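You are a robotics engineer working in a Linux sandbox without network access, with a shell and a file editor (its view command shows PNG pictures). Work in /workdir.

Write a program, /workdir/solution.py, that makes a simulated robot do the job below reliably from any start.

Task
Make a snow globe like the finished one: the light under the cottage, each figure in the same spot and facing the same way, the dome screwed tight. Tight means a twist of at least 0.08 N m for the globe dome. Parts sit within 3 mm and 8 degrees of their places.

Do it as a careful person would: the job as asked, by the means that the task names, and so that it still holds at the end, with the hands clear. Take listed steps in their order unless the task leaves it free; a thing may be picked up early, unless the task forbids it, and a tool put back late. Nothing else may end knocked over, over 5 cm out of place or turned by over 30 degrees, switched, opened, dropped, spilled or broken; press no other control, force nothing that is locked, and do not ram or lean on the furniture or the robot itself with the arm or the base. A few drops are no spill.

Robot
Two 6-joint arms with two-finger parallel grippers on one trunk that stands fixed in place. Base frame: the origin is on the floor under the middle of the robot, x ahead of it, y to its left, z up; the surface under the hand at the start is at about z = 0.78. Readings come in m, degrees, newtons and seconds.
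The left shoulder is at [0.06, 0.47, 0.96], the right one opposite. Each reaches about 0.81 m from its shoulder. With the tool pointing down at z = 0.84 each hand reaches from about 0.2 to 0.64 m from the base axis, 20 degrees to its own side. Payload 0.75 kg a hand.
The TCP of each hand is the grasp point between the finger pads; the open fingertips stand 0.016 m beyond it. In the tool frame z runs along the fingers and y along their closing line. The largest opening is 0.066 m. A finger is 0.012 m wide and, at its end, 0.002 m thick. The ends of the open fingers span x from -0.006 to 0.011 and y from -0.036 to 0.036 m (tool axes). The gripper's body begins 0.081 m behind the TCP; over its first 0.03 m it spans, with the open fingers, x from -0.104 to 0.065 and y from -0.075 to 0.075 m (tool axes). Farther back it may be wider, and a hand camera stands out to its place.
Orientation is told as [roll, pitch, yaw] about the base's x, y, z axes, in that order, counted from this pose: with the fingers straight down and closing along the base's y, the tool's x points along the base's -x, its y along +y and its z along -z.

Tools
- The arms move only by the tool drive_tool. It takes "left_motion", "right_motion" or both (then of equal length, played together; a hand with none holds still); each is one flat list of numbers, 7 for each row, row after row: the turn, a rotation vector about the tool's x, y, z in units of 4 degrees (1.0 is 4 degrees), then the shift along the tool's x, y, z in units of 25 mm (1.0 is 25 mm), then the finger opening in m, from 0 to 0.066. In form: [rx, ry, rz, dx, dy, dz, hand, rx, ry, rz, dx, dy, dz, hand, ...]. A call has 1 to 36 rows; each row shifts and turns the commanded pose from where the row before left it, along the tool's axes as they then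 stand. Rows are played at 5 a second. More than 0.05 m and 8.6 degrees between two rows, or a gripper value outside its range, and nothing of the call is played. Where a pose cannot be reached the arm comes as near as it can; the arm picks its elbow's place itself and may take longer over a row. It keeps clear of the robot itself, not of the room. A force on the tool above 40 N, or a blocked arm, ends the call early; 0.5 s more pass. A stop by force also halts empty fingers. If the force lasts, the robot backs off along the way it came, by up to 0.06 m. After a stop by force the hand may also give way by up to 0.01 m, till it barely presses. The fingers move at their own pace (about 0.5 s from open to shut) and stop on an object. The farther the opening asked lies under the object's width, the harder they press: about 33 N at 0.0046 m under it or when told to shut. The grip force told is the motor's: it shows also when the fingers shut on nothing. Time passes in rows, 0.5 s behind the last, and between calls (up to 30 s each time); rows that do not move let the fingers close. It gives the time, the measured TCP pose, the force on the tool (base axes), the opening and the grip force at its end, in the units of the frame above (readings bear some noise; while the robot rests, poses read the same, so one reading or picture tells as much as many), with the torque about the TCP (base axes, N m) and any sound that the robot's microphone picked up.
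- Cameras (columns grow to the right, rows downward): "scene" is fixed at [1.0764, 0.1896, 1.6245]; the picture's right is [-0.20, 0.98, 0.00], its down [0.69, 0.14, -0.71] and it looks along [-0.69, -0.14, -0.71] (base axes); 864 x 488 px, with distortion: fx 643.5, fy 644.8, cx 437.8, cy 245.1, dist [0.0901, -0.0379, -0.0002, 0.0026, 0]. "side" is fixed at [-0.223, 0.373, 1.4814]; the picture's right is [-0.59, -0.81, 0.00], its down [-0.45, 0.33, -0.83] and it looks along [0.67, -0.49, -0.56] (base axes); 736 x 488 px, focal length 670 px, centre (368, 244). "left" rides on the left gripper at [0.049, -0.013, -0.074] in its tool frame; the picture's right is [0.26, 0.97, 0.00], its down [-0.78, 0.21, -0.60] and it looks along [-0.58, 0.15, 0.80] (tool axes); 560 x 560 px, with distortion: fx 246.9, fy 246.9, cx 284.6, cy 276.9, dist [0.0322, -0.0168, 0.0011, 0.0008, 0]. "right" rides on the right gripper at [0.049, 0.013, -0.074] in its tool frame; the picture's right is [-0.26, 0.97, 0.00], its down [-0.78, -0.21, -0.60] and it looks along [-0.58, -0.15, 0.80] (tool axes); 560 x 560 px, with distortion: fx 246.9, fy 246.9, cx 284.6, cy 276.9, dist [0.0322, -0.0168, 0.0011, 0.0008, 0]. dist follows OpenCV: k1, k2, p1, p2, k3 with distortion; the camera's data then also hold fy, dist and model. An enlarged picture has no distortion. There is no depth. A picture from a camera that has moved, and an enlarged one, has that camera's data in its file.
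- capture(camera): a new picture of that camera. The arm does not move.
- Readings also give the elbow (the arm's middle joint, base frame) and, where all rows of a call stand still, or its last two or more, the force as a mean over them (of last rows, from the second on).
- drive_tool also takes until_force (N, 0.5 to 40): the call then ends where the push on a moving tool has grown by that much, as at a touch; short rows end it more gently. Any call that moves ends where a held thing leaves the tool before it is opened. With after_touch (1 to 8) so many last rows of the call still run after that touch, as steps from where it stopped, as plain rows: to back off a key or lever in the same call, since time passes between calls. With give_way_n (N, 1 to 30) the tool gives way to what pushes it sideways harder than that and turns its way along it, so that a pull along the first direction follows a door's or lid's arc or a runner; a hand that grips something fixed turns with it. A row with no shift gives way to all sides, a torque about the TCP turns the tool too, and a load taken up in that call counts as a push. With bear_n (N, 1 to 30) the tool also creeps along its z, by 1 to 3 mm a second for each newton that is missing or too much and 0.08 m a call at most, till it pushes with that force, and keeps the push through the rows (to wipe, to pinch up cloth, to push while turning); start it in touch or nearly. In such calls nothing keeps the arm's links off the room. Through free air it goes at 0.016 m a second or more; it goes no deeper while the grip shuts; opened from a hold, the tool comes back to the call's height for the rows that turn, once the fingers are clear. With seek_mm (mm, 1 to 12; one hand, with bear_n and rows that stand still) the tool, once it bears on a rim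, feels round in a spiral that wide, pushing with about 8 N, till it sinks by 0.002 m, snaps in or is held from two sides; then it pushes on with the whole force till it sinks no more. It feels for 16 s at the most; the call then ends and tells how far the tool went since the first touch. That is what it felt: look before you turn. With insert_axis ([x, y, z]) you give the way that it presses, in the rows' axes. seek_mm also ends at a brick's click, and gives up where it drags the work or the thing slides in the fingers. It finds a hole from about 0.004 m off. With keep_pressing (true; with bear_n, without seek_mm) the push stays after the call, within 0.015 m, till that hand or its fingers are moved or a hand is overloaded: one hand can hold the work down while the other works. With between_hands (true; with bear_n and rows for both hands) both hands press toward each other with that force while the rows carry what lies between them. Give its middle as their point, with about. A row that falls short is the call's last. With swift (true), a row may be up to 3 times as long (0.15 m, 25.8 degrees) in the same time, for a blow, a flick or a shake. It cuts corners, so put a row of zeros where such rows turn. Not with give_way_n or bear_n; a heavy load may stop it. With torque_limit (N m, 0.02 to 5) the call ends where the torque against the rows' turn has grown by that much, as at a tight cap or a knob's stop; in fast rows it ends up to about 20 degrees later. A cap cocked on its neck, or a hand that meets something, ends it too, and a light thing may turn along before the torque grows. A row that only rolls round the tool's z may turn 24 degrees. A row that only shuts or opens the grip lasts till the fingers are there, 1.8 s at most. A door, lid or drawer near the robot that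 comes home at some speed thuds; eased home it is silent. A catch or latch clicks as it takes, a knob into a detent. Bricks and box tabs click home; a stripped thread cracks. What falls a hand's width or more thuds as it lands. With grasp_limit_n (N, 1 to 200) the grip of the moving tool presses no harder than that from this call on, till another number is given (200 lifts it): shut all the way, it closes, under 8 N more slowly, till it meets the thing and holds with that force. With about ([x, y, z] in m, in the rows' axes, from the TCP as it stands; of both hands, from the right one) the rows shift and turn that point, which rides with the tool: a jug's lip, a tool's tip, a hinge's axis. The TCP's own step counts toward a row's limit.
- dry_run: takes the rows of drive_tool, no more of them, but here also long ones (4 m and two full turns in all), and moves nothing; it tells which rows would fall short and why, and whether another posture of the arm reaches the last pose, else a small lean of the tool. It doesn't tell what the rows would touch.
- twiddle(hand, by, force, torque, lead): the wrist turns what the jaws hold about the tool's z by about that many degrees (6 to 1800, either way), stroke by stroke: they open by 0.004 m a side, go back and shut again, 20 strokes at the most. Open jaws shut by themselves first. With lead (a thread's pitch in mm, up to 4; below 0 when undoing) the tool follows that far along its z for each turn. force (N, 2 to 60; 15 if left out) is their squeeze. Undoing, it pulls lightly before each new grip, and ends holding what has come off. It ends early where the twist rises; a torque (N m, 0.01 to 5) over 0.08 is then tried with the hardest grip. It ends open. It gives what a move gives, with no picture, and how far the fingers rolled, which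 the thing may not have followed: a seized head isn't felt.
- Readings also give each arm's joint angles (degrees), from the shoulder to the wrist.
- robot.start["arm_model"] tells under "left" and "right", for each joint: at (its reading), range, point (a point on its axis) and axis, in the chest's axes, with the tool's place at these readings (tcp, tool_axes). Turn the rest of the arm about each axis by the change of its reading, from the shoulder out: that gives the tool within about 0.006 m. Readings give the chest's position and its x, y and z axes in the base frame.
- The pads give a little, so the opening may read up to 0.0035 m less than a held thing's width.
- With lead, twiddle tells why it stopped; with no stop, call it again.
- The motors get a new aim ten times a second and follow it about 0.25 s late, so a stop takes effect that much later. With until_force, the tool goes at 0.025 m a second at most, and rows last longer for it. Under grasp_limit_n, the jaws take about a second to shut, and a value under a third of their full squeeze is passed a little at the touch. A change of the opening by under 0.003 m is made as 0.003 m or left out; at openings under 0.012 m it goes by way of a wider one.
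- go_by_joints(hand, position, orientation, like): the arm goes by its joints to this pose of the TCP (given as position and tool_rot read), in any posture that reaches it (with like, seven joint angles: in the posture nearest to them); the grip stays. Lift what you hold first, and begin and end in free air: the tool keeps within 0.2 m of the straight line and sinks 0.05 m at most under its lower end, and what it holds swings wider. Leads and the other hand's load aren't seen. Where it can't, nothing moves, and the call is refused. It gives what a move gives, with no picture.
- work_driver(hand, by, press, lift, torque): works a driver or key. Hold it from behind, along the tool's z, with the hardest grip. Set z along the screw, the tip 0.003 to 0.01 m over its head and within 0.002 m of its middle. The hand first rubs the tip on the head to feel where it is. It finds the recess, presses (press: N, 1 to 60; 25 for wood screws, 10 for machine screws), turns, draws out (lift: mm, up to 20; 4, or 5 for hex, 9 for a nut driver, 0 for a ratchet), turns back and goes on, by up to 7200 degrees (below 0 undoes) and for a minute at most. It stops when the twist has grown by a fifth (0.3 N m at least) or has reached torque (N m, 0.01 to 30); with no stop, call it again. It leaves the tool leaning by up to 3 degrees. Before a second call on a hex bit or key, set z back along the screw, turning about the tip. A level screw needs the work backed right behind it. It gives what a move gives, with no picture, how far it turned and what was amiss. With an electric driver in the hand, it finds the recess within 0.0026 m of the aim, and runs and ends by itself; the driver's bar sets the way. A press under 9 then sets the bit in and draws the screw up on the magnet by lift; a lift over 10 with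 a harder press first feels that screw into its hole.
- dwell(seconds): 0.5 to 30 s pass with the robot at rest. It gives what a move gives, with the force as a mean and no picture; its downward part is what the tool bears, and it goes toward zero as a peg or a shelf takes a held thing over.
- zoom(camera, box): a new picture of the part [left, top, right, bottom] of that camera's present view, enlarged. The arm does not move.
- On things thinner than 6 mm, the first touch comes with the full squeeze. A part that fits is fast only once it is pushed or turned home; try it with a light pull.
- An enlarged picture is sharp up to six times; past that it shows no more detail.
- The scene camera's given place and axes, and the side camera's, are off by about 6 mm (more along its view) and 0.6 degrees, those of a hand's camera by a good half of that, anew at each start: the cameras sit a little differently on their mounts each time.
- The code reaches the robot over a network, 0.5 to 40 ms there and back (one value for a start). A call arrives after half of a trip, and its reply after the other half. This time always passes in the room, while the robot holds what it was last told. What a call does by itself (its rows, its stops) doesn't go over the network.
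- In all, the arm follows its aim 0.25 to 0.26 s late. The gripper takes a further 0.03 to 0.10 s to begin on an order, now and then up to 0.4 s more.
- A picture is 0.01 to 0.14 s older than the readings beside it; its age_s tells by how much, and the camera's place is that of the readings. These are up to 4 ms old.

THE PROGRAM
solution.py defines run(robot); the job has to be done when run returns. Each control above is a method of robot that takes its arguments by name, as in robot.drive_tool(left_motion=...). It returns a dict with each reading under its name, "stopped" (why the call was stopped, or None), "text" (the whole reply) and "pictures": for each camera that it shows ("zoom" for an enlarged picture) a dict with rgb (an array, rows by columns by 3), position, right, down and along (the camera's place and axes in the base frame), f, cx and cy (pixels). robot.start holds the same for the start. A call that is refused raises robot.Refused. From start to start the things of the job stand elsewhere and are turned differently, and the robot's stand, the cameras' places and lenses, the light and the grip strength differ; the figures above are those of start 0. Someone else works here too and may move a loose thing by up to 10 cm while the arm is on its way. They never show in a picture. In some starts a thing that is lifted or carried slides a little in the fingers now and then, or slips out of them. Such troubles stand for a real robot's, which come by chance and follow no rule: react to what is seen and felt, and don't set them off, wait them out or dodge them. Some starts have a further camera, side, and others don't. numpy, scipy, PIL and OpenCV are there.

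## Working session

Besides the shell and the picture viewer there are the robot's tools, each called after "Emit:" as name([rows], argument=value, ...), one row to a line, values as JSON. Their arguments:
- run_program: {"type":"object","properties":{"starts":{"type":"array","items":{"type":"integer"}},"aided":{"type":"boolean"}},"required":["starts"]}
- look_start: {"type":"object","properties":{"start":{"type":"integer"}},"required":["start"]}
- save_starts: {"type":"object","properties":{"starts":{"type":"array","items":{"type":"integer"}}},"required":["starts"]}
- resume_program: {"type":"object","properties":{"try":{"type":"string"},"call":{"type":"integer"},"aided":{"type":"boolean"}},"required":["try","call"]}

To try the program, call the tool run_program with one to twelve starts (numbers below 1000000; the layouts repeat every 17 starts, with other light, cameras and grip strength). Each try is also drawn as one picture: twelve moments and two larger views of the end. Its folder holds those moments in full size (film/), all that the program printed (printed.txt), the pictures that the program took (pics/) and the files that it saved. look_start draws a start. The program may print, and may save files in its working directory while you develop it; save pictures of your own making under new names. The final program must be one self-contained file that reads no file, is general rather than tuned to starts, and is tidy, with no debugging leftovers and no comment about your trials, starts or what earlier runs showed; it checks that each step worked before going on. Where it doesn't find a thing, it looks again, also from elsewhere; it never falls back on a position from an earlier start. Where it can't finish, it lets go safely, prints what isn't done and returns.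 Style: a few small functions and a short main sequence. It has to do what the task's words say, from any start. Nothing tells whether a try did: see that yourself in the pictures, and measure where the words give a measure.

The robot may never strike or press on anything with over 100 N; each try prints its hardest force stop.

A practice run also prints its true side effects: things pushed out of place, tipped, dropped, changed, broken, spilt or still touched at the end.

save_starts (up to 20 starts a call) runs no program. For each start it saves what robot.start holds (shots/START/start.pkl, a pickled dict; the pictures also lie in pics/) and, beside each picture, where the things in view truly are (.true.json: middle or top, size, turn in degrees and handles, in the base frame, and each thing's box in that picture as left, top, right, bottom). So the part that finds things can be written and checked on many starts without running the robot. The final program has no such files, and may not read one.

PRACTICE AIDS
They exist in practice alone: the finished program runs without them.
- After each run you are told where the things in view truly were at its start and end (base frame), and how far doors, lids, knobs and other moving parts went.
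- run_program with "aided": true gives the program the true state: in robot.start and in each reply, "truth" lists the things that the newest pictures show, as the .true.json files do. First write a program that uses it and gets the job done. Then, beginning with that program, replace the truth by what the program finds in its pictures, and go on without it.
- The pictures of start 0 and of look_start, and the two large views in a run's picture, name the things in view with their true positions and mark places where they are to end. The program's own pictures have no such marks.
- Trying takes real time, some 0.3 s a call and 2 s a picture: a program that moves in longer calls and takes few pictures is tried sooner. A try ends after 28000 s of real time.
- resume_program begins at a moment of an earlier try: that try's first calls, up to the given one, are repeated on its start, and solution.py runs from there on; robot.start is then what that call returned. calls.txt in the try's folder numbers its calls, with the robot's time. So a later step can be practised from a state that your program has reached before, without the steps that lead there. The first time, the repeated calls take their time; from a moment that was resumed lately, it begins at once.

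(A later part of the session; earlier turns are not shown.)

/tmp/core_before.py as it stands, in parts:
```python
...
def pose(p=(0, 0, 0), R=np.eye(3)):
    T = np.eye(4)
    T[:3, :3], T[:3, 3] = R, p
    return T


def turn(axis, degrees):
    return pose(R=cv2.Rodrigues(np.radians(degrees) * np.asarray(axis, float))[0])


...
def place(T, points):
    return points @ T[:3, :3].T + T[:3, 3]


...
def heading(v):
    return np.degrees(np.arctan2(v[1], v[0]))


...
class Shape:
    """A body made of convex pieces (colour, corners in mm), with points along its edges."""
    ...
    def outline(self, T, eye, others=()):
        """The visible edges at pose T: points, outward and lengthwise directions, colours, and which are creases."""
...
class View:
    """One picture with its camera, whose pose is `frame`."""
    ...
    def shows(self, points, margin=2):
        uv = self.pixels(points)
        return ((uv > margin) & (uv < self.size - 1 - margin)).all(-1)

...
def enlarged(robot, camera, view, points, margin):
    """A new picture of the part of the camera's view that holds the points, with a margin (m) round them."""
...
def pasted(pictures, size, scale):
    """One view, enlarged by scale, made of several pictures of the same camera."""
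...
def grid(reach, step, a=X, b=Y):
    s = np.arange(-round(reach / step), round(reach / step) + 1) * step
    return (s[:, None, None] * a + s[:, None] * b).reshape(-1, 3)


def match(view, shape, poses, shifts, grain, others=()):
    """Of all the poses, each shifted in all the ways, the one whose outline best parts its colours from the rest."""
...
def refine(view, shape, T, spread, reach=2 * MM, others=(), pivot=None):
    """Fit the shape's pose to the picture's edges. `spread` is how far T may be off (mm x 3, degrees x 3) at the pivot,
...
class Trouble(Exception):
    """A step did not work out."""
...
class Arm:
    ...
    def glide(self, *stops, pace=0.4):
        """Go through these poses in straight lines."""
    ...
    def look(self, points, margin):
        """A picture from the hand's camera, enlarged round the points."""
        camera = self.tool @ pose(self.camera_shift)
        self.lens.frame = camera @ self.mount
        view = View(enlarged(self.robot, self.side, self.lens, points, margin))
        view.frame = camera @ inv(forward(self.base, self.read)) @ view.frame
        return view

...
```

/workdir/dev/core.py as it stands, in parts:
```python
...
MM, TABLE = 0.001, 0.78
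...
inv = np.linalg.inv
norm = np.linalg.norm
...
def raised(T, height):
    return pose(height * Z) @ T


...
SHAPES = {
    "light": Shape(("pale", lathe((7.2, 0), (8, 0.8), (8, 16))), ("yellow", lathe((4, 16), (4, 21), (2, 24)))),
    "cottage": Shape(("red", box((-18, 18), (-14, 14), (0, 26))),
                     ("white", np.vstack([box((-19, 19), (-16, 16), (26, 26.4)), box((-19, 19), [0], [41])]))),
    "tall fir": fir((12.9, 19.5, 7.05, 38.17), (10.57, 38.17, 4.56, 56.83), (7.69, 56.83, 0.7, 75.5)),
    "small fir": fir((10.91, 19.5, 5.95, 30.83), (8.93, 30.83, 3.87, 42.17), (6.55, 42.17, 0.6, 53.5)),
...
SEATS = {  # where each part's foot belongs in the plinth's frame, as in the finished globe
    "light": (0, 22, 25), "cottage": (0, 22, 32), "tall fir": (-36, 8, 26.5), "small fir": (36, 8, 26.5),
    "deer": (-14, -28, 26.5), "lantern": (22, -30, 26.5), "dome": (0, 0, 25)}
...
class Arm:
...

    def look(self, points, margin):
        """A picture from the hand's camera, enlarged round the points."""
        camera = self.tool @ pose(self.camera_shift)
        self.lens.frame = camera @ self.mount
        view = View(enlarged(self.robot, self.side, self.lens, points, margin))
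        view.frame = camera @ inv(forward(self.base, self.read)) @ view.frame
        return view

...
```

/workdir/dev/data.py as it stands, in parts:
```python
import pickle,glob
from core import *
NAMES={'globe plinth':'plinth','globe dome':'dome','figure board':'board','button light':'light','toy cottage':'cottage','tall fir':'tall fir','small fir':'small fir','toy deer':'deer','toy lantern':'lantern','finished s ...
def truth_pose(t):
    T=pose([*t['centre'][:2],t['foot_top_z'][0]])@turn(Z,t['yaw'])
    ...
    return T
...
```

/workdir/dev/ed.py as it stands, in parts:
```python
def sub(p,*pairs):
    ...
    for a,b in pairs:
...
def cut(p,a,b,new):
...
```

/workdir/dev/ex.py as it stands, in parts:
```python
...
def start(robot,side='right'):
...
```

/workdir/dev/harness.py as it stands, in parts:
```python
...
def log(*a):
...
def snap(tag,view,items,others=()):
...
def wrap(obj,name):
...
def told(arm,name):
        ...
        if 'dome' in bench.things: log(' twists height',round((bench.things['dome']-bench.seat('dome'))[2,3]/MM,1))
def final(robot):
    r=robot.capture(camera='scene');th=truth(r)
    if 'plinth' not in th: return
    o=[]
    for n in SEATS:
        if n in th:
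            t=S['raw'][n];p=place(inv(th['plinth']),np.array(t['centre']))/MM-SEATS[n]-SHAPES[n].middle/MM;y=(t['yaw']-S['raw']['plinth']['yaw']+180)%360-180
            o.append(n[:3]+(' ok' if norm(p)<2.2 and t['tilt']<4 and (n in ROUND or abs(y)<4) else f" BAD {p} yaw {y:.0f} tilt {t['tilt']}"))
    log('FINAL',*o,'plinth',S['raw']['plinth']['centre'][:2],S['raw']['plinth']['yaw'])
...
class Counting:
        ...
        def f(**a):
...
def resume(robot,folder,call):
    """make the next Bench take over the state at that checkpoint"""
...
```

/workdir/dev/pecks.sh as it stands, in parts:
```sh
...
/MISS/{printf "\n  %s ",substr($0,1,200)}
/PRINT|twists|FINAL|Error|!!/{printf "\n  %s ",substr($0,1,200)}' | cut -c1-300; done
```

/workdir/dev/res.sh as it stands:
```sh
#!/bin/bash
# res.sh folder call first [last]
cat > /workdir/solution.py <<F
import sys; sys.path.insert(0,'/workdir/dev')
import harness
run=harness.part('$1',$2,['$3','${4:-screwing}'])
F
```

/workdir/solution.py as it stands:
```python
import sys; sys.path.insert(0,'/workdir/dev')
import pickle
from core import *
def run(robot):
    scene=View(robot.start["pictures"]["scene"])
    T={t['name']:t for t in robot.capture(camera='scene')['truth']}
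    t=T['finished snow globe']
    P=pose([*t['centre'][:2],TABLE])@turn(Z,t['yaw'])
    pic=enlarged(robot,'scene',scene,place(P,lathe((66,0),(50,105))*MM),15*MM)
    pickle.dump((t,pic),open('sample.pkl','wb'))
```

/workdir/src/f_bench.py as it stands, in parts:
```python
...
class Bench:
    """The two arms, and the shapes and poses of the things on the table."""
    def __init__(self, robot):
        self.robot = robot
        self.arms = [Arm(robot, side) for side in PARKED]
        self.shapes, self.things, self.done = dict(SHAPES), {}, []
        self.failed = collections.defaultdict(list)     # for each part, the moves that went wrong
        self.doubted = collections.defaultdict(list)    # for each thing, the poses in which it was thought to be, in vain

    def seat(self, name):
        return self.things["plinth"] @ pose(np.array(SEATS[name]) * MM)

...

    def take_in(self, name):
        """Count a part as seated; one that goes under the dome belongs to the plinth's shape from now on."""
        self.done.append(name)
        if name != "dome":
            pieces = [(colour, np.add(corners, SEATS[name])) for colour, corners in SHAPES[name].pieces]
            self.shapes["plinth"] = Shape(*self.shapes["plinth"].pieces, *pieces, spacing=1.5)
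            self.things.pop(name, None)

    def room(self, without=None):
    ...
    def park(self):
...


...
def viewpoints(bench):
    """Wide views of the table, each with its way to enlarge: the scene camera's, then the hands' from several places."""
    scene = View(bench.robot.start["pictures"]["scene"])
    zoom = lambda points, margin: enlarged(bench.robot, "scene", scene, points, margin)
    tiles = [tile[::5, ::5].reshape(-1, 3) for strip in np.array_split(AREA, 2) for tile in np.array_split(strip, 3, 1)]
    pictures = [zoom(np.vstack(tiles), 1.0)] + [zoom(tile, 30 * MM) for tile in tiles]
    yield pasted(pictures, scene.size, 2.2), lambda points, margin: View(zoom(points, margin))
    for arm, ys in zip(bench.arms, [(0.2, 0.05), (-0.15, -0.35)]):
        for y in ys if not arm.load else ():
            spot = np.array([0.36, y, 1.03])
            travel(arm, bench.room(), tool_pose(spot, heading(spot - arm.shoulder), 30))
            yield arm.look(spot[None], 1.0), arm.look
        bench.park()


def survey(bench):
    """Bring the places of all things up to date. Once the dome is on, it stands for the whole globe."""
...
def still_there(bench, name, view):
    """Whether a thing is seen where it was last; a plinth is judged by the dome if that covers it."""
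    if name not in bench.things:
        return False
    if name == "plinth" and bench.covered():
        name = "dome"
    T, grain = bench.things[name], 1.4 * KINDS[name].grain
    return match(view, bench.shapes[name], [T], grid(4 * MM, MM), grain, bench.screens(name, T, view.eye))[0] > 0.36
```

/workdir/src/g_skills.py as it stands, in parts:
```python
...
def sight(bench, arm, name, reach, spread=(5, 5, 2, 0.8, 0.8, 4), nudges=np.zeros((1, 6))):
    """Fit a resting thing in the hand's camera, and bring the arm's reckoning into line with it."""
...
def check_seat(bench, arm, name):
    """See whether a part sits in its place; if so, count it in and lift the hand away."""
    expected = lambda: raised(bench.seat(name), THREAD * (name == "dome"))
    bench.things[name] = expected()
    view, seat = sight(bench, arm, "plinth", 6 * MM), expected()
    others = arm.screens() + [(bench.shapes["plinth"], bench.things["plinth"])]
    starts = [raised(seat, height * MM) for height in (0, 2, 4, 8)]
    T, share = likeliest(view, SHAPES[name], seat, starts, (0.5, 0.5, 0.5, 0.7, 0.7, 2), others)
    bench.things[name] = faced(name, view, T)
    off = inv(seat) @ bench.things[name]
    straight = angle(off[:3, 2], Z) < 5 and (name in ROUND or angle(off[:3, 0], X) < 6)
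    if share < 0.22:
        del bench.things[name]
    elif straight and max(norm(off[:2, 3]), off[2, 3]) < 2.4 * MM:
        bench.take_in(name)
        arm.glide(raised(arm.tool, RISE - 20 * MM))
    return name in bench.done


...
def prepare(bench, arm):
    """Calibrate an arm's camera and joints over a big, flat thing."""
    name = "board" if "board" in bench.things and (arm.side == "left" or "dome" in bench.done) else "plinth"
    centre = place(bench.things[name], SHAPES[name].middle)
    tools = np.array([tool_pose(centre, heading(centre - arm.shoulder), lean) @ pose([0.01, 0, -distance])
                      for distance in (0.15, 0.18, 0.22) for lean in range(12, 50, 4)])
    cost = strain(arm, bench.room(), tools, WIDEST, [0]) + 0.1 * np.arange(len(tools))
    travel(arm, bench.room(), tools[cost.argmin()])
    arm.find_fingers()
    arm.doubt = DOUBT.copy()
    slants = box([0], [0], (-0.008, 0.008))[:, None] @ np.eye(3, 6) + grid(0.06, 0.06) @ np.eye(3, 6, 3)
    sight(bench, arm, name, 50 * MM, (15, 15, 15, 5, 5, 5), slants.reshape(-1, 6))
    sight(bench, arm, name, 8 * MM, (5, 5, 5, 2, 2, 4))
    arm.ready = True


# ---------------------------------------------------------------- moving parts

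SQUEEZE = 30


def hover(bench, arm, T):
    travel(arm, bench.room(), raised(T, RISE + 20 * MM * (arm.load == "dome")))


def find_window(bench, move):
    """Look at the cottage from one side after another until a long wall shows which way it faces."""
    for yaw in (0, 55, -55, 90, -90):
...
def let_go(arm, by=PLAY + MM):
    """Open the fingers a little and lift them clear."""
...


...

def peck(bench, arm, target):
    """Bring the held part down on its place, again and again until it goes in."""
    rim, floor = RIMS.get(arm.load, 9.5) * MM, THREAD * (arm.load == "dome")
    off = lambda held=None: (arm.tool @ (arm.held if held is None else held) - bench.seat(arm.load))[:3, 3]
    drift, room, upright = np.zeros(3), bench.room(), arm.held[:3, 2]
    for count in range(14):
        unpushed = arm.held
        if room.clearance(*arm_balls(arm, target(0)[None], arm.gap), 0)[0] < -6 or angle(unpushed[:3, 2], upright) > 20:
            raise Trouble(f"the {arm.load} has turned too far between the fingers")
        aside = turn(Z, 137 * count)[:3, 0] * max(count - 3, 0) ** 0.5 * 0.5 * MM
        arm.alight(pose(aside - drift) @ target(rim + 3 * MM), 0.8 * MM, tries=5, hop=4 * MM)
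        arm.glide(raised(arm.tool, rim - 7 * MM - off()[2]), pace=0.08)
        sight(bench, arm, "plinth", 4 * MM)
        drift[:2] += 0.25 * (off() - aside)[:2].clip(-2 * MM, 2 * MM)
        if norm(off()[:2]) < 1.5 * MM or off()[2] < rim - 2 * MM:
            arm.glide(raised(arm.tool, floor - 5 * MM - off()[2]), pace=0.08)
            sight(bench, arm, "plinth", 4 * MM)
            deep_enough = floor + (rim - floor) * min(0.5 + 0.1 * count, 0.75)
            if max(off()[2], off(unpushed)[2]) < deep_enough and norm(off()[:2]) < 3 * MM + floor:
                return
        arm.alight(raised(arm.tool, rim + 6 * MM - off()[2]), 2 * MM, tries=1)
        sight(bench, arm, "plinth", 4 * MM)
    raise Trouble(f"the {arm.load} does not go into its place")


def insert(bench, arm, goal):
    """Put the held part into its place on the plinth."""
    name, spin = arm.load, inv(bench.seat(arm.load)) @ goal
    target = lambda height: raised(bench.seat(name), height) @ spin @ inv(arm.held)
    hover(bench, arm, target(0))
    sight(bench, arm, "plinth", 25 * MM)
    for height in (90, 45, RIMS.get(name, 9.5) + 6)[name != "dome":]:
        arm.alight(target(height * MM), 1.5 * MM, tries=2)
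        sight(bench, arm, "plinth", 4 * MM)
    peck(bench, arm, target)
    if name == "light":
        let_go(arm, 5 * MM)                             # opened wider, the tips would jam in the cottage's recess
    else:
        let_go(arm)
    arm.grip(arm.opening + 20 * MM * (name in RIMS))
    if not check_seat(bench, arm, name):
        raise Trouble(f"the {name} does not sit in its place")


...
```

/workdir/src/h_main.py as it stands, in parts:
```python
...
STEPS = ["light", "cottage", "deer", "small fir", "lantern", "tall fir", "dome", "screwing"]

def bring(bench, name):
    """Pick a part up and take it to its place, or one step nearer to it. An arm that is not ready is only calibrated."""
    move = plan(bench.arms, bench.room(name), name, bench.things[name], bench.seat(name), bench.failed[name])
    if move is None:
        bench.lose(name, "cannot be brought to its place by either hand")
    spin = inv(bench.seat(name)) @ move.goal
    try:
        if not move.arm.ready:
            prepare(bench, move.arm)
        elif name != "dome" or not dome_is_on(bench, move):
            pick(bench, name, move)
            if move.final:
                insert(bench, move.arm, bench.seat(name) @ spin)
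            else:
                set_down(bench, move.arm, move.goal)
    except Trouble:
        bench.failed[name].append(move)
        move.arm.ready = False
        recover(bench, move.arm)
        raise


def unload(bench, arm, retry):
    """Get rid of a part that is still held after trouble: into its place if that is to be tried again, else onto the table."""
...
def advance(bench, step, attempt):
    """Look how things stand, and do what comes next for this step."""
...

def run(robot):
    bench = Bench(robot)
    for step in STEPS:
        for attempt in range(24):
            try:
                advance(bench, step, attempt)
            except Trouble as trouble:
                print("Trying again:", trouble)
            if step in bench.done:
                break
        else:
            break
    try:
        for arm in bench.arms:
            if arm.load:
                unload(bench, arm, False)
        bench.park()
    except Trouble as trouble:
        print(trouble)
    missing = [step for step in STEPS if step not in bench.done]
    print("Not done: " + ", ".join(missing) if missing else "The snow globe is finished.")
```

View /workdir/dev/m1.png

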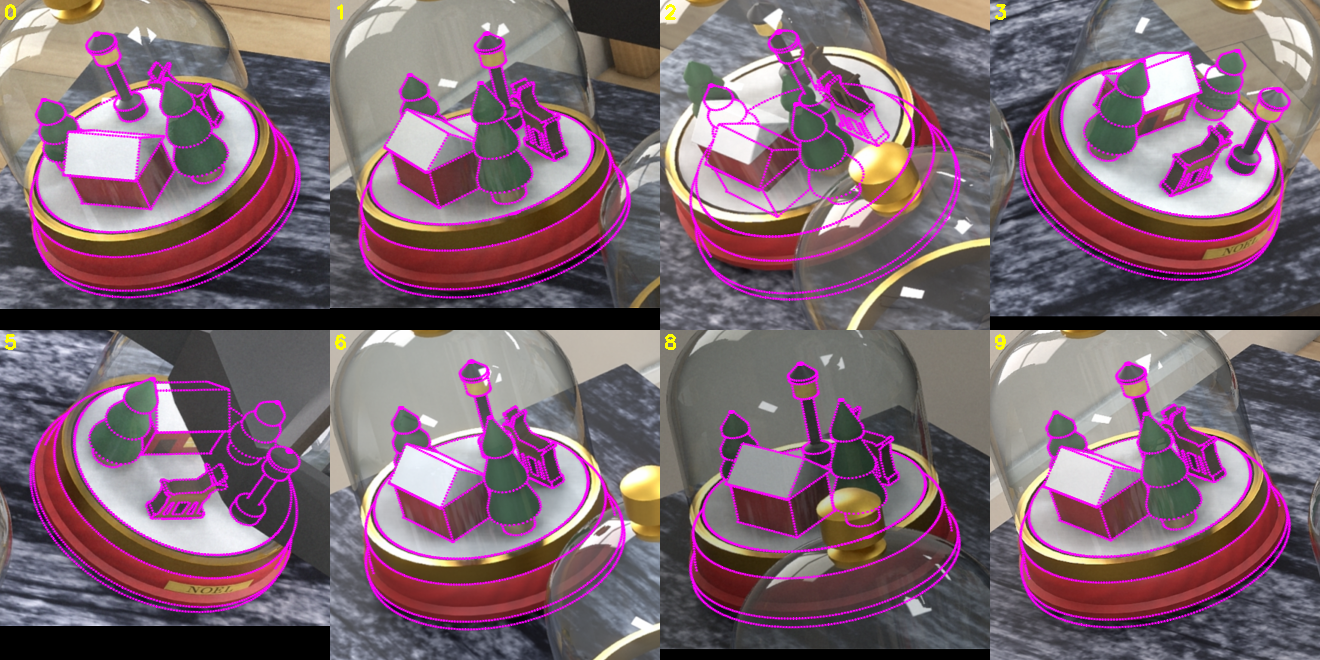

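```bash
cd /workdir/dev; cat > /tmp/e.py <<'F'
from ed import *
sub('src/f_bench.py',
('''    def take_in(self, name):
        """Count a part as seated; one that goes under the dome belongs to the plinth's shape from now on."""
        self.done.append(name)
        if name != "dome":
            pieces = [(colour, np.add(corners, SEATS[name])) for colour, corners in SHAPES[name].pieces]
            self.shapes["plinth"] = Shape(*self.shapes["plinth"].pieces, *pieces, spacing=1.5)
            self.things.pop(name, None)
''','''    def figures(self):
        """The parts that have been seated on the plinth, the dome aside."""
        return [name for name in self.done if name in SEATS and name != "dome"]

    def count(self, done):
        """Take note of the steps that are done. The seated figures belong to the plinth's shape from then on."""
        self.done = done
        pieces = [(colour, np.add(corners, SEATS[name])) for name in self.figures() for colour, corners in SHAPES[name].pieces]
        self.shapes["plinth"] = Shape(*SHAPES["plinth"].pieces, *pieces, spacing=1.5)
        self.things = {name: T for name, T in self.things.items() if name not in self.figures()}
'''),
('''    return match(view, bench.shapes[name], [T], grid(4 * MM, MM), grain, bench.screens(name, T, view.eye))[0] > 0.36
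''','''    return match(view, bench.shapes[name], [T], grid(4 * MM, MM), grain, bench.screens(name, T, view.eye))[0] > 0.36


def astray(bench, look, screens=()):
    """The seated figures that an enlarged picture does not show in their places, though it should."""
    shape, T = bench.shapes["plinth"], bench.things["plinth"]
    view, yaws = look(place(T, shape.corners), 15 * MM), range(0, 360, 5) if "dome" in bench.done else range(-8, 9, 4)
    T = pose([*T[:2, 3], TABLE]) @ turn(Z, heading(T[:, 0]))
    screens, missed = [*screens, *bench.screens("plinth", T, view.eye)], set()
    T = match(view, shape, [T @ turn(Z, yaw) for yaw in yaws], grid(12 * MM, 1.5 * MM), 2 * MM, screens)[1]
    T = refine(view, shape, T, (15, 15, 15, 0.5, 0.5, 6), 2.5 * MM, screens)[0]
    seats = {name: T @ pose(np.array(SEATS[name]) * MM) for name in bench.figures()}
    for name, seat in seats.items():
        part, others = SHAPES[name], [*screens, (SHAPES["plinth"], T), *((SHAPES[n], U) for n, U in seats.items() if n != name)]
        in_view = view.shows(part.outline(seat, view.eye, others)[0]).sum() / len(part.outline(seat, view.eye)[0])
        if in_view > 0.3 and refine(view, part, seat, (0.5, 0.5, 0.5, 0.7, 0.7, 2), MM, others)[1] < 0.24:
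            missed.add(name)
    return missed
'''),
('''        self.shapes, self.things, self.done = dict(SHAPES), {}, []
''','''        self.scene = View(robot.start["pictures"]["scene"])
        self.shapes, self.things, self.done = dict(SHAPES), {}, []
'''),
('''    def seat(self, name):
''','''    def look(self, points, margin):
        """A picture from the scene camera, enlarged round the points."""
        return View(enlarged(self.robot, "scene", self.scene, points, margin))

    def seat(self, name):
'''),
('''    scene = View(bench.robot.start["pictures"]["scene"])
    zoom = lambda points, margin: enlarged(bench.robot, "scene", scene, points, margin)
''','''    zoom = lambda points, margin: enlarged(bench.robot, "scene", bench.scene, points, margin)
'''),
('''    yield pasted(pictures, scene.size, 2.2), lambda points, margin: View(zoom(points, margin))
''','''    yield pasted(pictures, bench.scene.size, 2.2), bench.look
'''))
sub('src/g_skills.py',
('''        bench.take_in(name)
''','''        bench.count(bench.done + [name])
'''),
('''    arm.ready = True

''','''    arm.ready = True


def inspect(bench):
    """See that the seated figures are still in their places. One that two cameras miss there counts as loose again."""
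    arm, missed = bench.arms[1], astray(bench, bench.look) if bench.figures() else set()
    if missed:
        prepare(bench, arm)
        missed &= astray(bench, arm.look, arm.screens())
    if missed:
        bench.count([step for step in bench.done if step not in missed])
        raise Trouble("out of place again: " + ", ".join(sorted(missed)))

'''),
('''def insert(bench, arm, goal):
''','''def straighten(bench, arm):
    """Bring the dome's knob over the plinth's middle: let go while cocked, the dome may snap upright and upset the figures."""
    for _ in range(4):
        seat = bench.seat("dome")
        aside = seat[:3, :2] @ place(inv(seat) @ arm.tool @ arm.held, 130 * MM * Z)[:2]
        if norm(aside) < 2.5 * MM:
            return
        arm.glide(pose(-aside.clip(-6 * MM, 6 * MM) - MM * Z) @ arm.tool, pace=0.05)
        sight(bench, arm, "plinth", 4 * MM)


def insert(bench, arm, goal):
'''),
('''    peck(bench, arm, target)
    if name == "light":
        let_go(arm, 5 * MM)                             # opened wider, the tips would jam in the cottage's recess
    else:
        let_go(arm)
''','''    peck(bench, arm, target)
    if name == "dome":
        straighten(bench, arm)
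    if name == "light":
        let_go(arm, 5 * MM)                             # opened wider, the tips would jam in the cottage's recess
    else:
        let_go(arm)
'''))
sub('src/h_main.py',
('''    else:
        bring(bench, name)
''','''    else:
        inspect(bench)
        bring(bench, name)
'''))
cut('src/h_main.py','def run(robot):',None,'''def finish(bench):
    """Put down what is still held, take the hands away, and look whether the figures stand as they should."""
    for arm in bench.arms:
        if arm.load:
            unload(bench, arm, False)
    survey(bench)
    bench.park()
    if "plinth" in bench.things and bench.figures():
        missed = astray(bench, bench.look)
        bench.count([step for step in bench.done if step not in missed])


def run(robot):
    bench, attempts = Bench(robot), collections.Counter()
    to_do = lambda: [step for step in STEPS if step not in bench.done]
    while to_do() and attempts[to_do()[0]] < 24:
        step = to_do()[0]
        try:
            advance(bench, step, attempts[step])
        except Trouble as trouble:
            print("Trying again:", trouble)
        attempts[step] += 1
    try:
        finish(bench)
    except Trouble as trouble:
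        print(trouble)
    print("Not done: " + ", ".join(to_do()) if to_do() else "The snow globe is finished.")
''')
F
PYTHONPATH=. python3 /tmp/e.py; cd ..; python3 dev/build.py; grep -n "take_in\|\.done" src/*.py | cut -c1-170; grep -n "take_in" dev/*.py | grep -v "sol_\|core" | cut -c1-120; grep -n "^RISE\|^PLAY\|RISE =" src/*.py
```

```text
src/f_bench.py:15:        self.shapes, self.things, self.done = dict(SHAPES), {}, []
src/f_bench.py:36:        return [name for name in self.done if name in SEATS and name != "dome"]
src/f_bench.py:40:        self.done = done
src/f_bench.py:98:    for base, rise, bears in (("plinth", 31.5 if name == "dome" else 36, lambda p: norm(p) < 48 * MM or "dome" in bench.done),
src/f_bench.py:122:            for part in bench.done:
src/f_bench.py:209:    loose = ["dome"] if "dome" in bench.done else [name for name in KINDS if name not in bench.done]
src/f_bench.py:220:    if "dome" in bench.done and "dome" in bench.things:
src/f_bench.py:237:    view, yaws = look(place(T, shape.corners), 15 * MM), range(0, 360, 5) if "dome" in bench.done else range(-8, 9, 4)
src/g_skills.py:78:        bench.count(bench.done + [name])
src/g_skills.py:80:    return name in bench.done
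src/g_skills.py:95:    name = "board" if "board" in bench.things and (arm.side == "left" or "dome" in bench.done) else "plinth"
src/g_skills.py:116:        bench.count([step for step in bench.done if step not in missed])
src/g_skills.py:314:    bench.done.append("screwing")
src/h_main.py:70:        bench.count([step for step in bench.done if step not in missed])
src/h_main.py:75:    to_do = lambda: [step for step in STEPS if step not in bench.done]
dev/harness.py:157:        for n in st['seated']: self.take_in(n)
dev/hd.py:16:            for n in h['seated']: Bench.take_in(b,n)
dev/t25.py:36:        for n in h['seated']: Bench.take_in(b,n)
dev/t38.py:8:for n in done: Bench.take_in(b,n)
dev/t45.py:11:    for n in st['seated']: b.take_in(n)
dev/t51.py:22:        for n in k: b.take_in(n)
dev/t61.py:5:for n in ['light']+FIG: b.take_in(n)
src/e_plan.py:5:RISE, PLAY = 85 * MM, 12 * MM      # how high the hand hovers over its work, and how much wider than a part it opens
```

```bash
cd /workdir/dev; cat > /tmp/e.py <<'F'
from ed import *
sub('src/f_bench.py',('for part in bench.done:','for part in bench.figures():'))
sub('src/g_skills.py',('aside.clip(-6 * MM, 6 * MM) - MM * Z)','aside.clip(-6 * MM, 6 * MM) - 3 * MM * Z)'))
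F
PYTHONPATH=. python3 /tmp/e.py
python3 - <<'F'
s=open('harness.py').read()
s=s.replace("        for n in st['seated']: self.take_in(n)\n","        self.count(list(st['seated']))\n")
s=s.replace("def final(robot):",'''@wrap(core,'astray')
def _(old,bench,*a):
    S['fits']=[];t=time.process_time();r=old(bench,*a);f=S['fits'];nm={id(v):k for k,v in SHAPES.items()}
    n=snap('astray',f[0][0],[(f[0][1],f[0][2])])
    log(f' v{n} CHECK {f[0][3]:.2f}',*[f'{nm[id(x[1])][:3]}{x[3]*100:.0f}' for x in f[1:]],'MISSED %s'%r if r else '',f'{time.process_time()-t:.0f}s');return r
@wrap(core,'straighten')
def _(old,bench,arm):
    log(' STRAIGHT from',told(arm,'dome'));old(bench,arm);log(' STRAIGHT to',told(arm,'dome'),'pltilt',S.get('raw',{}).get('plinth',{}).get('tilt'))
def final(robot):''',1)
open('harness.py','w').write(s)
s=open('pecks.sh').read()
s=s.replace("/PRINT|twists|","/CHECK/{s=$0; sub(/.*CHECK/,\"\",s); printf \"{%s} \",s}\n/STRAIGHT|PRINT|twists|")
open('pecks.sh','w').write(s)
F
cd ..; python3 dev/build.py; python3 -m pyflakes dev/core.py; grep -h "CP" runs/054_start234/log.txt | tr '\n' ';'; grep -n "== dome" runs/054_start234/log.txt; grep -h "CP\|== dome" runs/050_start230/log.txt | tail -5
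```

```text
    0 CP 0 survey;   35 CP 29 survey;  134 CP 84 survey;  156 CP 105 survey;  253 CP 158 survey;  326 CP 206 survey;  393 CP 240 survey;  470 CP 288 survey;  549 CP 333 survey;  582 CP 352 survey;  603 CP 372 survey;  700 CP 421 survey;  782 CP 469 survey;  942 CP 535 survey;  946 CP 537 screw;139:  788 == dome right lean [11.0 10.0] w 0.0262 from [0.465, -0.362, 0.781] to seat 0.2s
  624 CP 363 survey
  724 CP 414 survey
  730 == dome right lean [19.0 20.0] w 0.0262 from [0.442, -0.267, 0.781] to seat 0.2s
  815 CP 450 survey
  821 CP 452 screw
python3.13: No module named pyflakes
```

```bash
cd /workdir; dev/res.sh 054_start234 469 dome; cat solution.py
```

```text
import sys; sys.path.insert(0,'/workdir/dev')
import harness
run=harness.part('054_start234',469,['dome','screwing'])
```

Emit:
resume_program(try="054_start234", call=469, aided=true)

```text
start 234: the program ran to its end; ended at 1090 s after 156 calls; force stops 0; side effects: none; picture: runs/063_start234/film.png
truly, at the start (base frame, m): globe plinth middle [0.426, -0.14, 0.798], turned -96.0 degrees; button light middle [0.461, 0.07, 0.792], turned 81.0 degrees; toy cottage middle [0.327, 0.154, 0.816], turned -50.0 degrees; tall fir middle [0.297, -0.098, 0.818], turned 131.0 degrees; small fir middle [0.5, 0.086, 0.807], turned -79.0 degrees; toy deer middle [0.3, 0.071, 0.81], turned -91.0 degrees; toy lantern middle [0.372, 0.125, 0.819], turned -91.0 degrees; globe dome middle [0.352, -0.317, 0.85], turned 123.0 degrees; figure board middle [0.335, 0.071, 0.788], turned -91.0 degrees; clear wrapper middle [0.587, -0.028, 0.785], its own corners [[0.553, -0.024, 0.78], [0.561, -0.049, 0.78], [0.62, -0.025, 0.78], [0.615, -0.011, 0.781]], 72% lying open;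 paste spatula middle [0.676, -0.106, 0.787], turned -147.0 degrees; fine paintbrush middle [0.65, -0.05, 0.783], turned 23.0 degrees; small sorting dish middle [0.625, -0.29, 0.793], turned -90.0 degrees; finished snow globe middle [0.367, -0.493, 0.863], turned -85.0 degrees; soft dusting brush middle [0.524, -0.41, 0.785], turned -87.0 degrees; fox card middle [0.579, 0.277, 0.781], turned -48.0 degrees
truly, at the end (base frame, m): globe plinth middle [0.428, -0.141, 0.798], turned -95.0 degrees; button light middle [0.45, -0.144, 0.817], turned -16.0 degrees; toy cottage middle [0.45, -0.144, 0.832], turned -95.0 degrees; tall fir middle [0.439, -0.107, 0.844], turned -59.0 degrees; small fir middle [0.432, -0.178, 0.833], turned -13.0 degrees; toy deer middle [0.401, -0.126, 0.83], turned -95.0 degrees; toy lantern middle [0.396, -0.161, 0.839], turned -90.0 degrees; globe dome middle [0.428, -0.141, 0.876], turned 55.0 degrees; finished snow globe middle [0.367, -0.493, 0.863], turned -85.0 degrees; soft dusting brush middle [0.524, -0.41, 0.785], turned -87.0 degrees; flat paintbrush middle [0.559, -0.4, 0.785], turned -82.0 degrees; foam tape roll middle [0.599, 0.459, 0.785], turned -90.0 degrees; greeting card middle [0.58, 0.63, 0.78], turned -84.0 degrees; paper hat cutout middle [0.576, 0.378, 0.781], turned 101.0 degrees; plywood sledge shape middle [0.611, 0.392, 0.783], turned 70.0 degrees; paper poinsettia middle [0.614, 0.395, 0.78], turned 63.0 degrees
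The snow globe is finished.
```

```bash
cd /workdir; d=$(ls -d runs/* | tail -1); sed 's/  */ /g' $d/log.txt | cut -c1-200 | grep -v "twists [0-9-]"
```

```text
 782 CP 469 survey
 789 v1 CHECK 0.66 cot85 dee69 sma81 lan81 tal81 1s
 789 == dome right lean [11.0 10.0] w 0.0262 from [0.465, -0.362, 0.781] to seat 0.2s
 794 v2 dome 0.55 shift [-6.8 -6.2] [ 0.0 0.0 2.1 0.8 -0.1 0.2]
 801 v3 dome 0.47 shift [ 0.3 -0.1] [ 0.0 0.0 -0.5 -0.0 0.0 -0.4]
 807 gap 24.4 F 25.2 miss [-0.2 -0.5 0.4] trim [0.3 0.9 3.7]
 820 v4 plinth 0.47 shift [8.4 4.8] held 0.59 moved 4.4,0.8 rel [-8.0 6.4 95.4] tilt [ 0.0 -0.2] Fz -9.2 miss [-0.2 -0.5 0.4] then [-12.9 202.4 122.3]
 828 v5 plinth 0.44 shift [ 0.0 -0.0] held 0.56 moved 0.6,0.1 rel [-0.2 -1.1 90.2] tilt [-0.4 0.4] Fz 6.6 miss [ 1.0 1.0 -0.0] then [0.0 0.0 0.0]
 839 v6 plinth 0.46 shift [ 0.1 -0.2] held 0.59 moved 0.8,0.1 rel [-1.9 -1.7 44.2] tilt [-0.2 0.4] Fz 5.5 miss [-0.5 2.2 0.1] then [0.0 0.0 0.0]
 849 v7 plinth 0.43 shift [-0.1 0.1] held 0.56 moved 0.7,0.3 rel [-3.1 -2.0 16.0] tilt [-0.0 0.2] Fz 4.9 miss [-1.4 3.7 -1.0] then [0.0 0.0 0.0]
 869 v8 plinth 0.44 shift [-0.0 0.0] held 0.57 moved 2.7,1.3 rel [ 0.7 1.8 10.7] tilt [-0.9 0.7] Fz 9.4 miss [ 1.6 0.3 -2.0] then [ 1.7 0.7 -1.5]
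 877 v9 plinth 0.41 shift [ 0.3 -0.2] held 0.57 moved 2.5,1.0 rel [ 0.5 2.1 15.2] tilt [-1.0 1.0] Fz 5.3 miss [ 0.6 -0.4 -2.1] then [0.0 0.0 0.0]
 897 v10 plinth 0.40 shift [-0.1 0.1] held 0.55 moved 4.6,1.8 rel [ 0.7 2.5 11.1] tilt [-1.0 1.6] Fz 11.8 miss [1.8 0.3 0.7] then [ 5.1 0.7 -1.6]
 905 v11 plinth 0.41 shift [ 0.1 -0.1] held 0.56 moved 1.6,0.6 rel [-1.7 3.8 19.0] tilt [-0.9 2.2] Fz 5.2 miss [2.8 1.8 1.9] then [0.0 0.0 0.0]
 925 v12 plinth 0.51 shift [-0.5 -0.1] held 0.56 moved 1.1,0.4 rel [ 0.2 -0.3 6.8] tilt [-0.1 -0.3] Fz 15.4 miss [1.9 1.0 1.9] then [ 1.8 0.1 -8.0]
 930 v13 plinth 0.51 shift [-1.1 0.6] held 0.54 moved 1.7,0.7 rel [ 0.2 -0.4 7.0] tilt [-0.1 -0.3] Fz 11.4 miss [1.9 1.0 1.9] then [ 1.4 -1.1 -8.5]
 930 STRAIGHT from TRUE rel [-1.1 0.9 6.5] yaw -31 tilt 1 pl [0.426, -0.142] -95.0
 930 STRAIGHT to TRUE rel [-1.1 0.9 6.5] yaw -31 tilt 1 pl [0.426, -0.142] -95.0 pltilt 1
 939 before letting go TRUE rel [-1.1 0.9 6.5] yaw -31 tilt 1 pl [0.426, -0.142] -95.0
 939 after TRUE rel [0.0 0.0 6.5] yaw -32 tilt 0 pl [0.427, -0.142] -94.0
 940 v14 plinth 0.50 shift [-0.6 1.4] [ 0.0 0.0 -1.5 0.1 -0.7 1.0]
 944 v15 SEAT dome 0.54 [ 0.1 -0.3 7.3] tilt 0.2 yaw -1.2
 944 CP 537 survey
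 949 CP 539 screw
 956 v16 dome 0.55 shift [-4.4 0.0] [ 0.0 0.0 -0.8 -0.3 0.0 7.3]
 960 v17 dome 0.59 shift [ 0.1 -0.2] [ 0.0 0.0 -0.1 -0.0 -0.0 -0.5]
 968 gap 24.5 F 25.0 miss [-0.5 -0.3 -2.5] trim [-1.7 -0.4 5.8]
 1012 v18 dome 0.61 shift [-0.4 -0.1] [ 0.0 0.0 -3.3 -0.0 0.1 8.5]
 1014 v19 dome 0.62 shift [ 0.1 -0.3] [ 0.0 0.0 0.1 0.0 -0.0 -0.0]
 1022 gap 24.5 F 24.7 miss [-1.0 -1.6 -0.7] trim [-1.8 0.6 8.1]
 1061 v20 dome 0.64 shift [-0.2 0.3] [ 0.0 0.0 -2.5 -0.0 0.0 0.4]
 1063 v21 dome 0.61 shift [-0.0 -0.2] [ 0.0 0.0 -0.3 0.0 -0.0 0.1]
 1068 gap 24.4 F 25.4 miss [ 0.6 -0.1 -1.0] trim [-1.8 0.3 8.5]
 1074 v22 dome 0.61 shift [-0.0 0.3] [ 0.0 0.0 0.1 -0.0 -0.0 0.3]
 1079 twists height 0.4
 1079 CP 621 survey
 1086 v23 CHECK 0.52 cot78 dee37 sma34 lan49 tal63 3s
 1086 PRINT The snow globe is finished.
 1086 FINAL lig ok cot ok tal ok sma ok dee ok lan ok dom ok plinth [0.428, -0.141] -95.0
 1086 END
```

```bash
cd /workdir; cat > dev/cock.py <<'F'
import harness,core
from core import *
def make(folder,call,ax,deg,last='dome'):
    @harness.wrap(core,'peck')
    def _(old,bench,arm,target):
        def tilted(h):
            foot=raised(bench.seat('dome'),h)[:3,3]
            return pose(foot)@turn(np.array(ax,float),deg)@pose(-foot)@target(h)
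        old(bench,arm,tilted)
    return harness.part(folder,call,['dome',last])
F
cat > solution.py <<'F'
import sys; sys.path.insert(0,'/workdir/dev')
import cock
run=cock.make('054_start234',469,[1,0,0],3.0)
F
```

```text
(no output)
```

Emit:
resume_program(try="054_start234", call=469, aided=true)

```text
start 234: the program ran to its end; ended at 970 s after 90 calls; force stops 0; side effects: none; picture: runs/064_start234/film.png
truly, at the start (base frame, m): globe plinth middle [0.426, -0.14, 0.798], turned -96.0 degrees; button light middle [0.461, 0.07, 0.792], turned 81.0 degrees; toy cottage middle [0.327, 0.154, 0.816], turned -50.0 degrees; tall fir middle [0.297, -0.098, 0.818], turned 131.0 degrees; small fir middle [0.5, 0.086, 0.807], turned -79.0 degrees; toy deer middle [0.3, 0.071, 0.81], turned -91.0 degrees; toy lantern middle [0.372, 0.125, 0.819], turned -91.0 degrees; globe dome middle [0.352, -0.317, 0.85], turned 123.0 degrees; figure board middle [0.335, 0.071, 0.788], turned -91.0 degrees; clear wrapper middle [0.587, -0.028, 0.785], its own corners [[0.553, -0.024, 0.78], [0.561, -0.049, 0.78], [0.62, -0.025, 0.78], [0.615, -0.011, 0.781]], 72% lying open; paste spatula middle [0.676, -0.106, 0.787], turned -147.0 degrees; fine paintbrush middle [0.65, -0.05, 0.783], turned 23.0 degrees; small sorting dish middle [0.625, -0.29, 0.793], turned -90.0 degrees; finished snow globe middle [0.367, -0.493, 0.863], turned -85.0 degrees; soft dusting brush middle [0.524, -0.41, 0.785], turned -87.0 degrees; fox card middle [0.579, 0.277, 0.781], turned -48.0 degrees
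truly, at the end (base frame, m): globe plinth middle [0.426, -0.14, 0.798], turned -99.0 degrees; toy cottage middle [0.448, -0.143, 0.832], turned -99.0 degrees; tall fir middle [0.44, -0.106, 0.844], turned -63.0 degrees; small fir middle [0.429, -0.177, 0.833], turned -21.0 degrees; toy deer middle [0.401, -0.123, 0.83], turned -98.0 degrees; toy lantern middle [0.394, -0.157, 0.839], turned -138.0 degrees; globe dome middle [0.426, -0.14, 0.882], turned -6.0 degrees; finished snow globe middle [0.367, -0.493, 0.863], turned -85.0 degrees; soft dusting brush middle [0.524, -0.41, 0.785], turned -87.0 degrees; flat paintbrush middle [0.559, -0.4, 0.785], turned -82.0 degrees; foam tape roll middle [0.599, 0.459, 0.785], turned -90.0 degrees; greeting card middle [0.58, 0.63, 0.78], turned -84.0 degrees; paper hat cutout middle [0.576, 0.378, 0.781], turned 101.0 degrees; plywood sledge shape middle [0.611, 0.392, 0.783], turned 70.0 degrees; paper poinsettia middle [0.614, 0.395, 0.78], turned 63.0 degrees; paper poinsettia middle [0.631, 0.411, 0.781], turned -15.0 degrees
Trying again: the right arm was stopped: stopped in row 8 (right hand): the held thing left the tool; the commanded pose is now the measured one
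The snow globe is finished.
```

```bash
cd /workdir; d=$(ls -d runs/* | tail -1); sed 's/  */ /g; s/ miss.*//' $d/log.txt | cut -c1-160 | tail -n +9
```

```text
 816 CP 485 survey
 820 SURVEY v4 dom 63 0.406,-0.346,1
 820 v5 CHECK 0.65 cot85 dee68 sma81 lan82 tal80 1s
 820 == dome right lean [29.0 30.0] w 0.0262 from [0.406, -0.346, 0.781] to seat 0.2s
 832 fingers [-0.3 -0.2 -0.1] 0.65 [-0.3 -0.2 0.5] 0.67 [-0.2 -0.1 0.2] 0.72 rival 0.72
 832 v6 plinth 0.67 shift [8.4 6.6] [0.0 0.0 0.1 0.1 0.1 0.1]
 832 v7 plinth 0.67 shift [-0.3 -0.3] [ 0.0 0.0 0.0 -0.0 0.0 0.0]
 832 prepared right cam [ 3.9 2.3 -1.0] off [-0.1 0.6 -0.8 3.6 0.4 0.6] sh [ 30.4 -33.7 0.0]
 832 CP 505 survey
 851 v8 CHECK 0.65 cot86 dee69 sma81 lan81 tal80 1s
 851 == dome right lean [29.0 30.0] w 0.0262 from [0.406, -0.346, 0.781] to seat 0.2s
 858 v9 dome 0.57 shift [-6.6 2.6] [ 0.0 0.0 -2.6 0.6 0.7 7.1]
 863 v10 dome 0.47 shift [-0.8 0.5] [ 0.0 0.0 1.0 -0.0 0.1 -0.2]
 866 gap 25.0 F 25.6
 881 v11 plinth 0.49 shift [ 6.4 -5.7] held 0.58 moved 1.5,0.3 rel [ 5.2 7.5 99.6] tilt [-0.5 0.8] Fz 5.3
 888 v12 plinth 0.42 shift [ 0.4 -0.6] held 0.61 moved 0.6,0.1 rel [-0.1 0.2 88.9] tilt [-0.5 0.0] Fz 5.9
 896 v13 plinth 0.40 shift [ 0.6 -0.0] held 0.51 moved 0.5,0.2 rel [ 1.1 1.0 44.2] tilt [-0.6 0.0] Fz 5.1
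 906 v14 plinth 0.47 shift [ 0.4 -0.2] held 0.56 moved 0.6,0.1 rel [-0.1 -0.7 18.4] tilt [-0.6 0.1] Fz 4.6
 918 v15 plinth 0.47 shift [-0.3 -0.4] held 0.49 moved 4.2,1.8 rel [-0.3 -2.2 9.6] tilt [2.2 1.9] Fz 11.1
 926 v16 plinth 0.45 shift [-0.2 0.8] held 0.56 moved 2.7,1.2 rel [-0.6 0.8 18.5] tilt [1.9 1.1] Fz 4.9
 935 v17 plinth 0.43 shift [ 0.3 -0.3] held 0.49 moved 3.5,1.6 rel [-0.1 -0.9 8.9] tilt [1.6 1.4] Fz 10.3
 941 v18 plinth 0.46 shift [-0.0 -0.0] held 0.49 moved 1.1,0.4 rel [-0.3 -0.3 8.5] tilt [1.1 0.8] Fz 12.3
 941 STRAIGHT from TRUE rel [1.7 2.2 7.5] yaw 91 tilt 2 pl [0.425, -0.141] -97.0
 947 v19 plinth 0.47 shift [ 0.1 -0.3] held 0.46 moved 0.3,0.2 rel [-0.4 -0.5 8.2] tilt [0.4 0.4] Fz 5.2
 947 STRAIGHT to TRUE rel [0.7 2.1 7.5] yaw 91 tilt 1 pl [0.425, -0.141] -97.0 pltilt 0
 956 before letting go TRUE rel [0.7 2.1 7.5] yaw 91 tilt 1 pl [0.425, -0.141] -97.0
 956 after TRUE rel [-0.0 0.0 6.5] yaw 93 tilt 0 pl [0.426, -0.14] -99.0
 957 v20 plinth 0.44 shift [-1.6 -0.7] [ 0.0 0.0 0.2 -0.0 -0.2 -1.5]
 961 v21 SEAT dome 0.67 [ 0.0 -0.2 6.9] tilt 0.4 yaw 1.5
 961 CP 555 survey
 966 v22 CHECK 0.45 cot76 dee39 sma33 lan49 tal58 4s
 966 PRINT The snow globe is finished.
 966 FINAL cot ok tal ok sma ok dee ok lan ok dom BAD [-0.0 0.0 6.5] yaw 93 tilt 0 plinth [0.426, -0.14] -99.0
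 966 END
```

```bash
cd /workdir; cat > solution.py <<'F'
import sys; sys.path.insert(0,'/workdir/dev')
import harness,core
def run(robot):
    harness.resume(robot,'054_start234',421)
    @harness.wrap(core.Bench,'__init__')
    def _(old,self,robot):
        old(self,robot);self.count(self.done+['tall fir'])
    harness.run(robot)
F
```

```text
(no output)
```

Emit:
resume_program(try="054_start234", call=421, aided=true)

```text
start 234: the program ran to its end; ended at 1054 s after 193 calls; force stops 0; side effects: none; picture: runs/065_start234/film.png
truly, at the start (base frame, m): globe plinth middle [0.426, -0.14, 0.798], turned -96.0 degrees; button light middle [0.461, 0.07, 0.792], turned 81.0 degrees; toy cottage middle [0.327, 0.154, 0.816], turned -50.0 degrees; tall fir middle [0.297, -0.098, 0.818], turned 131.0 degrees; small fir middle [0.5, 0.086, 0.807], turned -79.0 degrees; toy deer middle [0.3, 0.071, 0.81], turned -91.0 degrees; toy lantern middle [0.372, 0.125, 0.819], turned -91.0 degrees; globe dome middle [0.352, -0.317, 0.85], turned 123.0 degrees; figure board middle [0.335, 0.071, 0.788], turned -91.0 degrees; clear wrapper middle [0.587, -0.028, 0.785], its own corners [[0.553, -0.024, 0.78], [0.561, -0.049, 0.78], [0.62, -0.025, 0.78], [0.615, -0.011, 0.781]], 72% lying open; paste spatula middle [0.676, -0.106, 0.787], turned -147.0 degrees; fine paintbrush middle [0.65, -0.05, 0.783], turned 23.0 degrees; small sorting dish middle [0.625, -0.29, 0.793], turned -90.0 degrees; finished snow globe middle [0.367, -0.493, 0.863], turned -85.0 degrees; soft dusting brush middle [0.524, -0.41, 0.785], turned -87.0 degrees; fox card middle [0.579, 0.277, 0.781], turned -48.0 degrees
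truly, at the end (base frame, m): globe plinth middle [0.427, -0.139, 0.798], turned -97.0 degrees; button light middle [0.448, -0.142, 0.817], turned -13.0 degrees; toy cottage middle [0.449, -0.142, 0.832], turned -97.0 degrees; tall fir middle [0.439, -0.105, 0.844], turned -66.0 degrees; small fir middle [0.43, -0.176, 0.833], turned -17.0 degrees; toy deer middle [0.401, -0.123, 0.83], turned -97.0 degrees; toy lantern middle [0.394, -0.157, 0.839], turned -101.0 degrees; globe dome middle [0.427, -0.139, 0.876], turned 53.0 degrees; finished snow globe middle [0.367, -0.493, 0.863], turned -85.0 degrees; soft dusting brush middle [0.524, -0.41, 0.785], turned -87.0 degrees; flat paintbrush middle [0.559, -0.4, 0.785], turned -82.0 degrees; foam tape roll middle [0.599, 0.459, 0.785], turned -90.0 degrees; greeting card middle [0.58, 0.63, 0.78], turned -84.0 degrees; paper hat cutout middle [0.576, 0.378, 0.781], turned 101.0 degrees; plywood sledge shape middle [0.611, 0.392, 0.783], turned 70.0 degrees; paper poinsettia middle [0.614, 0.395, 0.78], turned 63.0 degrees
Trying again: out of place again: tall fir
The snow globe is finished.
```

```bash
cd /workdir; d=$(ls -d runs/* | tail -1); sed 's/  */ /g; s/ miss.*//' $d/log.txt | cut -c1-160 | grep "CHECK\|PRINT\|==\|STRAI\|SEAT\|FINAL\|SURVEY"; cat > solution.py <<'F'
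import sys; sys.path.insert(0,'/workdir/dev')
import harness,core
def run(robot):
    harness.resume(robot,'056_start305',563)
    @harness.wrap(core.Bench,'__init__')
    def _(old,self,robot):
        old(self,robot);self.count(list(core.STEPS))
    harness.run(robot)
F
```

```text
 709 v1 CHECK 0.56 cot87 dee74 sma81 lan84 tal2 MISSED {'tall fir'} 1s
 720 v4 CHECK 0.59 cot83 dee73 sma74 lan83 tal3 MISSED {'tall fir'} 1s
 720 PRINT Trying again: out of place again: tall fir
 737 SURVEY v5 tal 79 0.321,-0.122,0
 737 v6 CHECK 0.65 cot87 dee74 sma82 lan84 1s
 737 == tall fir right lean [ 1.0 -0.0] w 0.0258 from [0.321, -0.122, 0.78] to seat 0.3s
 815 v15 SEAT tall fir 0.76 [-0.4 0.2 0.2] tilt 0.1 yaw 0.1
 821 v16 CHECK 0.61 cot84 dee70 sma79 lan81 tal81 1s
 821 == dome right lean [11.0 10.0] w 0.0262 from [0.465, -0.362, 0.781] to seat 0.2s
 892 STRAIGHT from TRUE rel [-1.1 0.9 8.5] yaw -31 tilt 1 pl [0.426, -0.141] -96.0
 892 STRAIGHT to TRUE rel [-1.1 0.9 8.5] yaw -31 tilt 1 pl [0.426, -0.141] -96.0 pltilt 1
 906 v26 SEAT dome 0.53 [ 0.2 -0.2 7.0] tilt 0.4 yaw 0.1
 1050 v34 CHECK 0.51 cot76 dee37 sma33 lan55 tal60 3s
 1050 PRINT The snow globe is finished.
 1050 FINAL lig ok cot ok tal ok sma ok dee ok lan ok dom ok plinth [0.427, -0.139] -97.0
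```

Emit:
resume_program(try="056_start305", call=563, aided=true)

```text
start 305: the program ran to its end; ended at 953 s after 12 calls; force stops 0; side effects: none; picture: runs/066_start305/film.png
truly, at the start (base frame, m): globe plinth middle [0.337, -0.065, 0.798], turned 102.0 degrees; button light middle [0.409, 0.109, 0.792], turned -25.0 degrees; toy cottage middle [0.276, 0.155, 0.795], turned -171.0 degrees; tall fir middle [0.5, 0.066, 0.818], turned -114.0 degrees; small fir middle [0.263, 0.264, 0.807], turned 59.0 degrees; toy deer middle [0.325, 0.202, 0.81], turned -90.0 degrees; toy lantern middle [0.395, 0.258, 0.819], turned -90.0 degrees; globe dome middle [0.351, -0.227, 0.85], turned -96.0 degrees; figure board middle [0.36, 0.203, 0.788], turned -90.0 degrees; fox card middle [0.579, 0.377, 0.781], turned -48.0 degrees; frosted paper sprig middle [0.604, 0.401, 0.78], turned 45.0 degrees; paper hat cutout middle [0.576, 0.478, 0.781], turned 101.0 degrees; paper deer cutout middle [0.627, 0.382, 0.781], turned 23.0 degrees; paper leaf middle [0.636, 0.385, 0.78], turned 85.0 degrees; paper baubles cutout middle [0.627, 0.457, 0.782], turned -131.0 degrees; plywood sledge shape middle [0.611, 0.492, 0.783], turned 70.0 degrees
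truly, at the end (base frame, m): globe plinth middle [0.339, -0.053, 0.798], turned 109.0 degrees; toy cottage middle [0.304, -0.067, 0.837], turned 114.0 degrees; tall fir middle [0.343, -0.089, 0.844], turned -82.0 degrees; small fir middle [0.32, -0.022, 0.833], turned -176.0 degrees; toy deer middle [0.37, -0.056, 0.83], turned 110.0 degrees; toy lantern middle [0.36, -0.022, 0.839], turned -86.0 degrees; globe dome middle [0.339, -0.053, 0.882], turned 9.0 degrees; finished snow globe middle [0.344, -0.396, 0.863], turned -105.0 degrees; paper hat cutout middle [0.576, 0.478, 0.781], turned 101.0 degrees; foam tape roll middle [0.599, 0.559, 0.785], turned -90.0 degrees; plywood sledge shape middle [0.611, 0.492, 0.783], turned 70.0 degrees; paper poinsettia middle [0.614, 0.495, 0.78], turned 63.0 degrees; fox card middle [0.579, 0.377, 0.781], turned -48.0 degrees; paper baubles cutout middle [0.627, 0.457, 0.782], turned -131.0 degrees; frosted paper sprig middle [0.604, 0.401, 0.78], turned 45.0 degrees; paper poinsettia middle [0.631, 0.511, 0.781], turned -15.0 degrees
Not done: cottage, deer, small fir, tall fir
```

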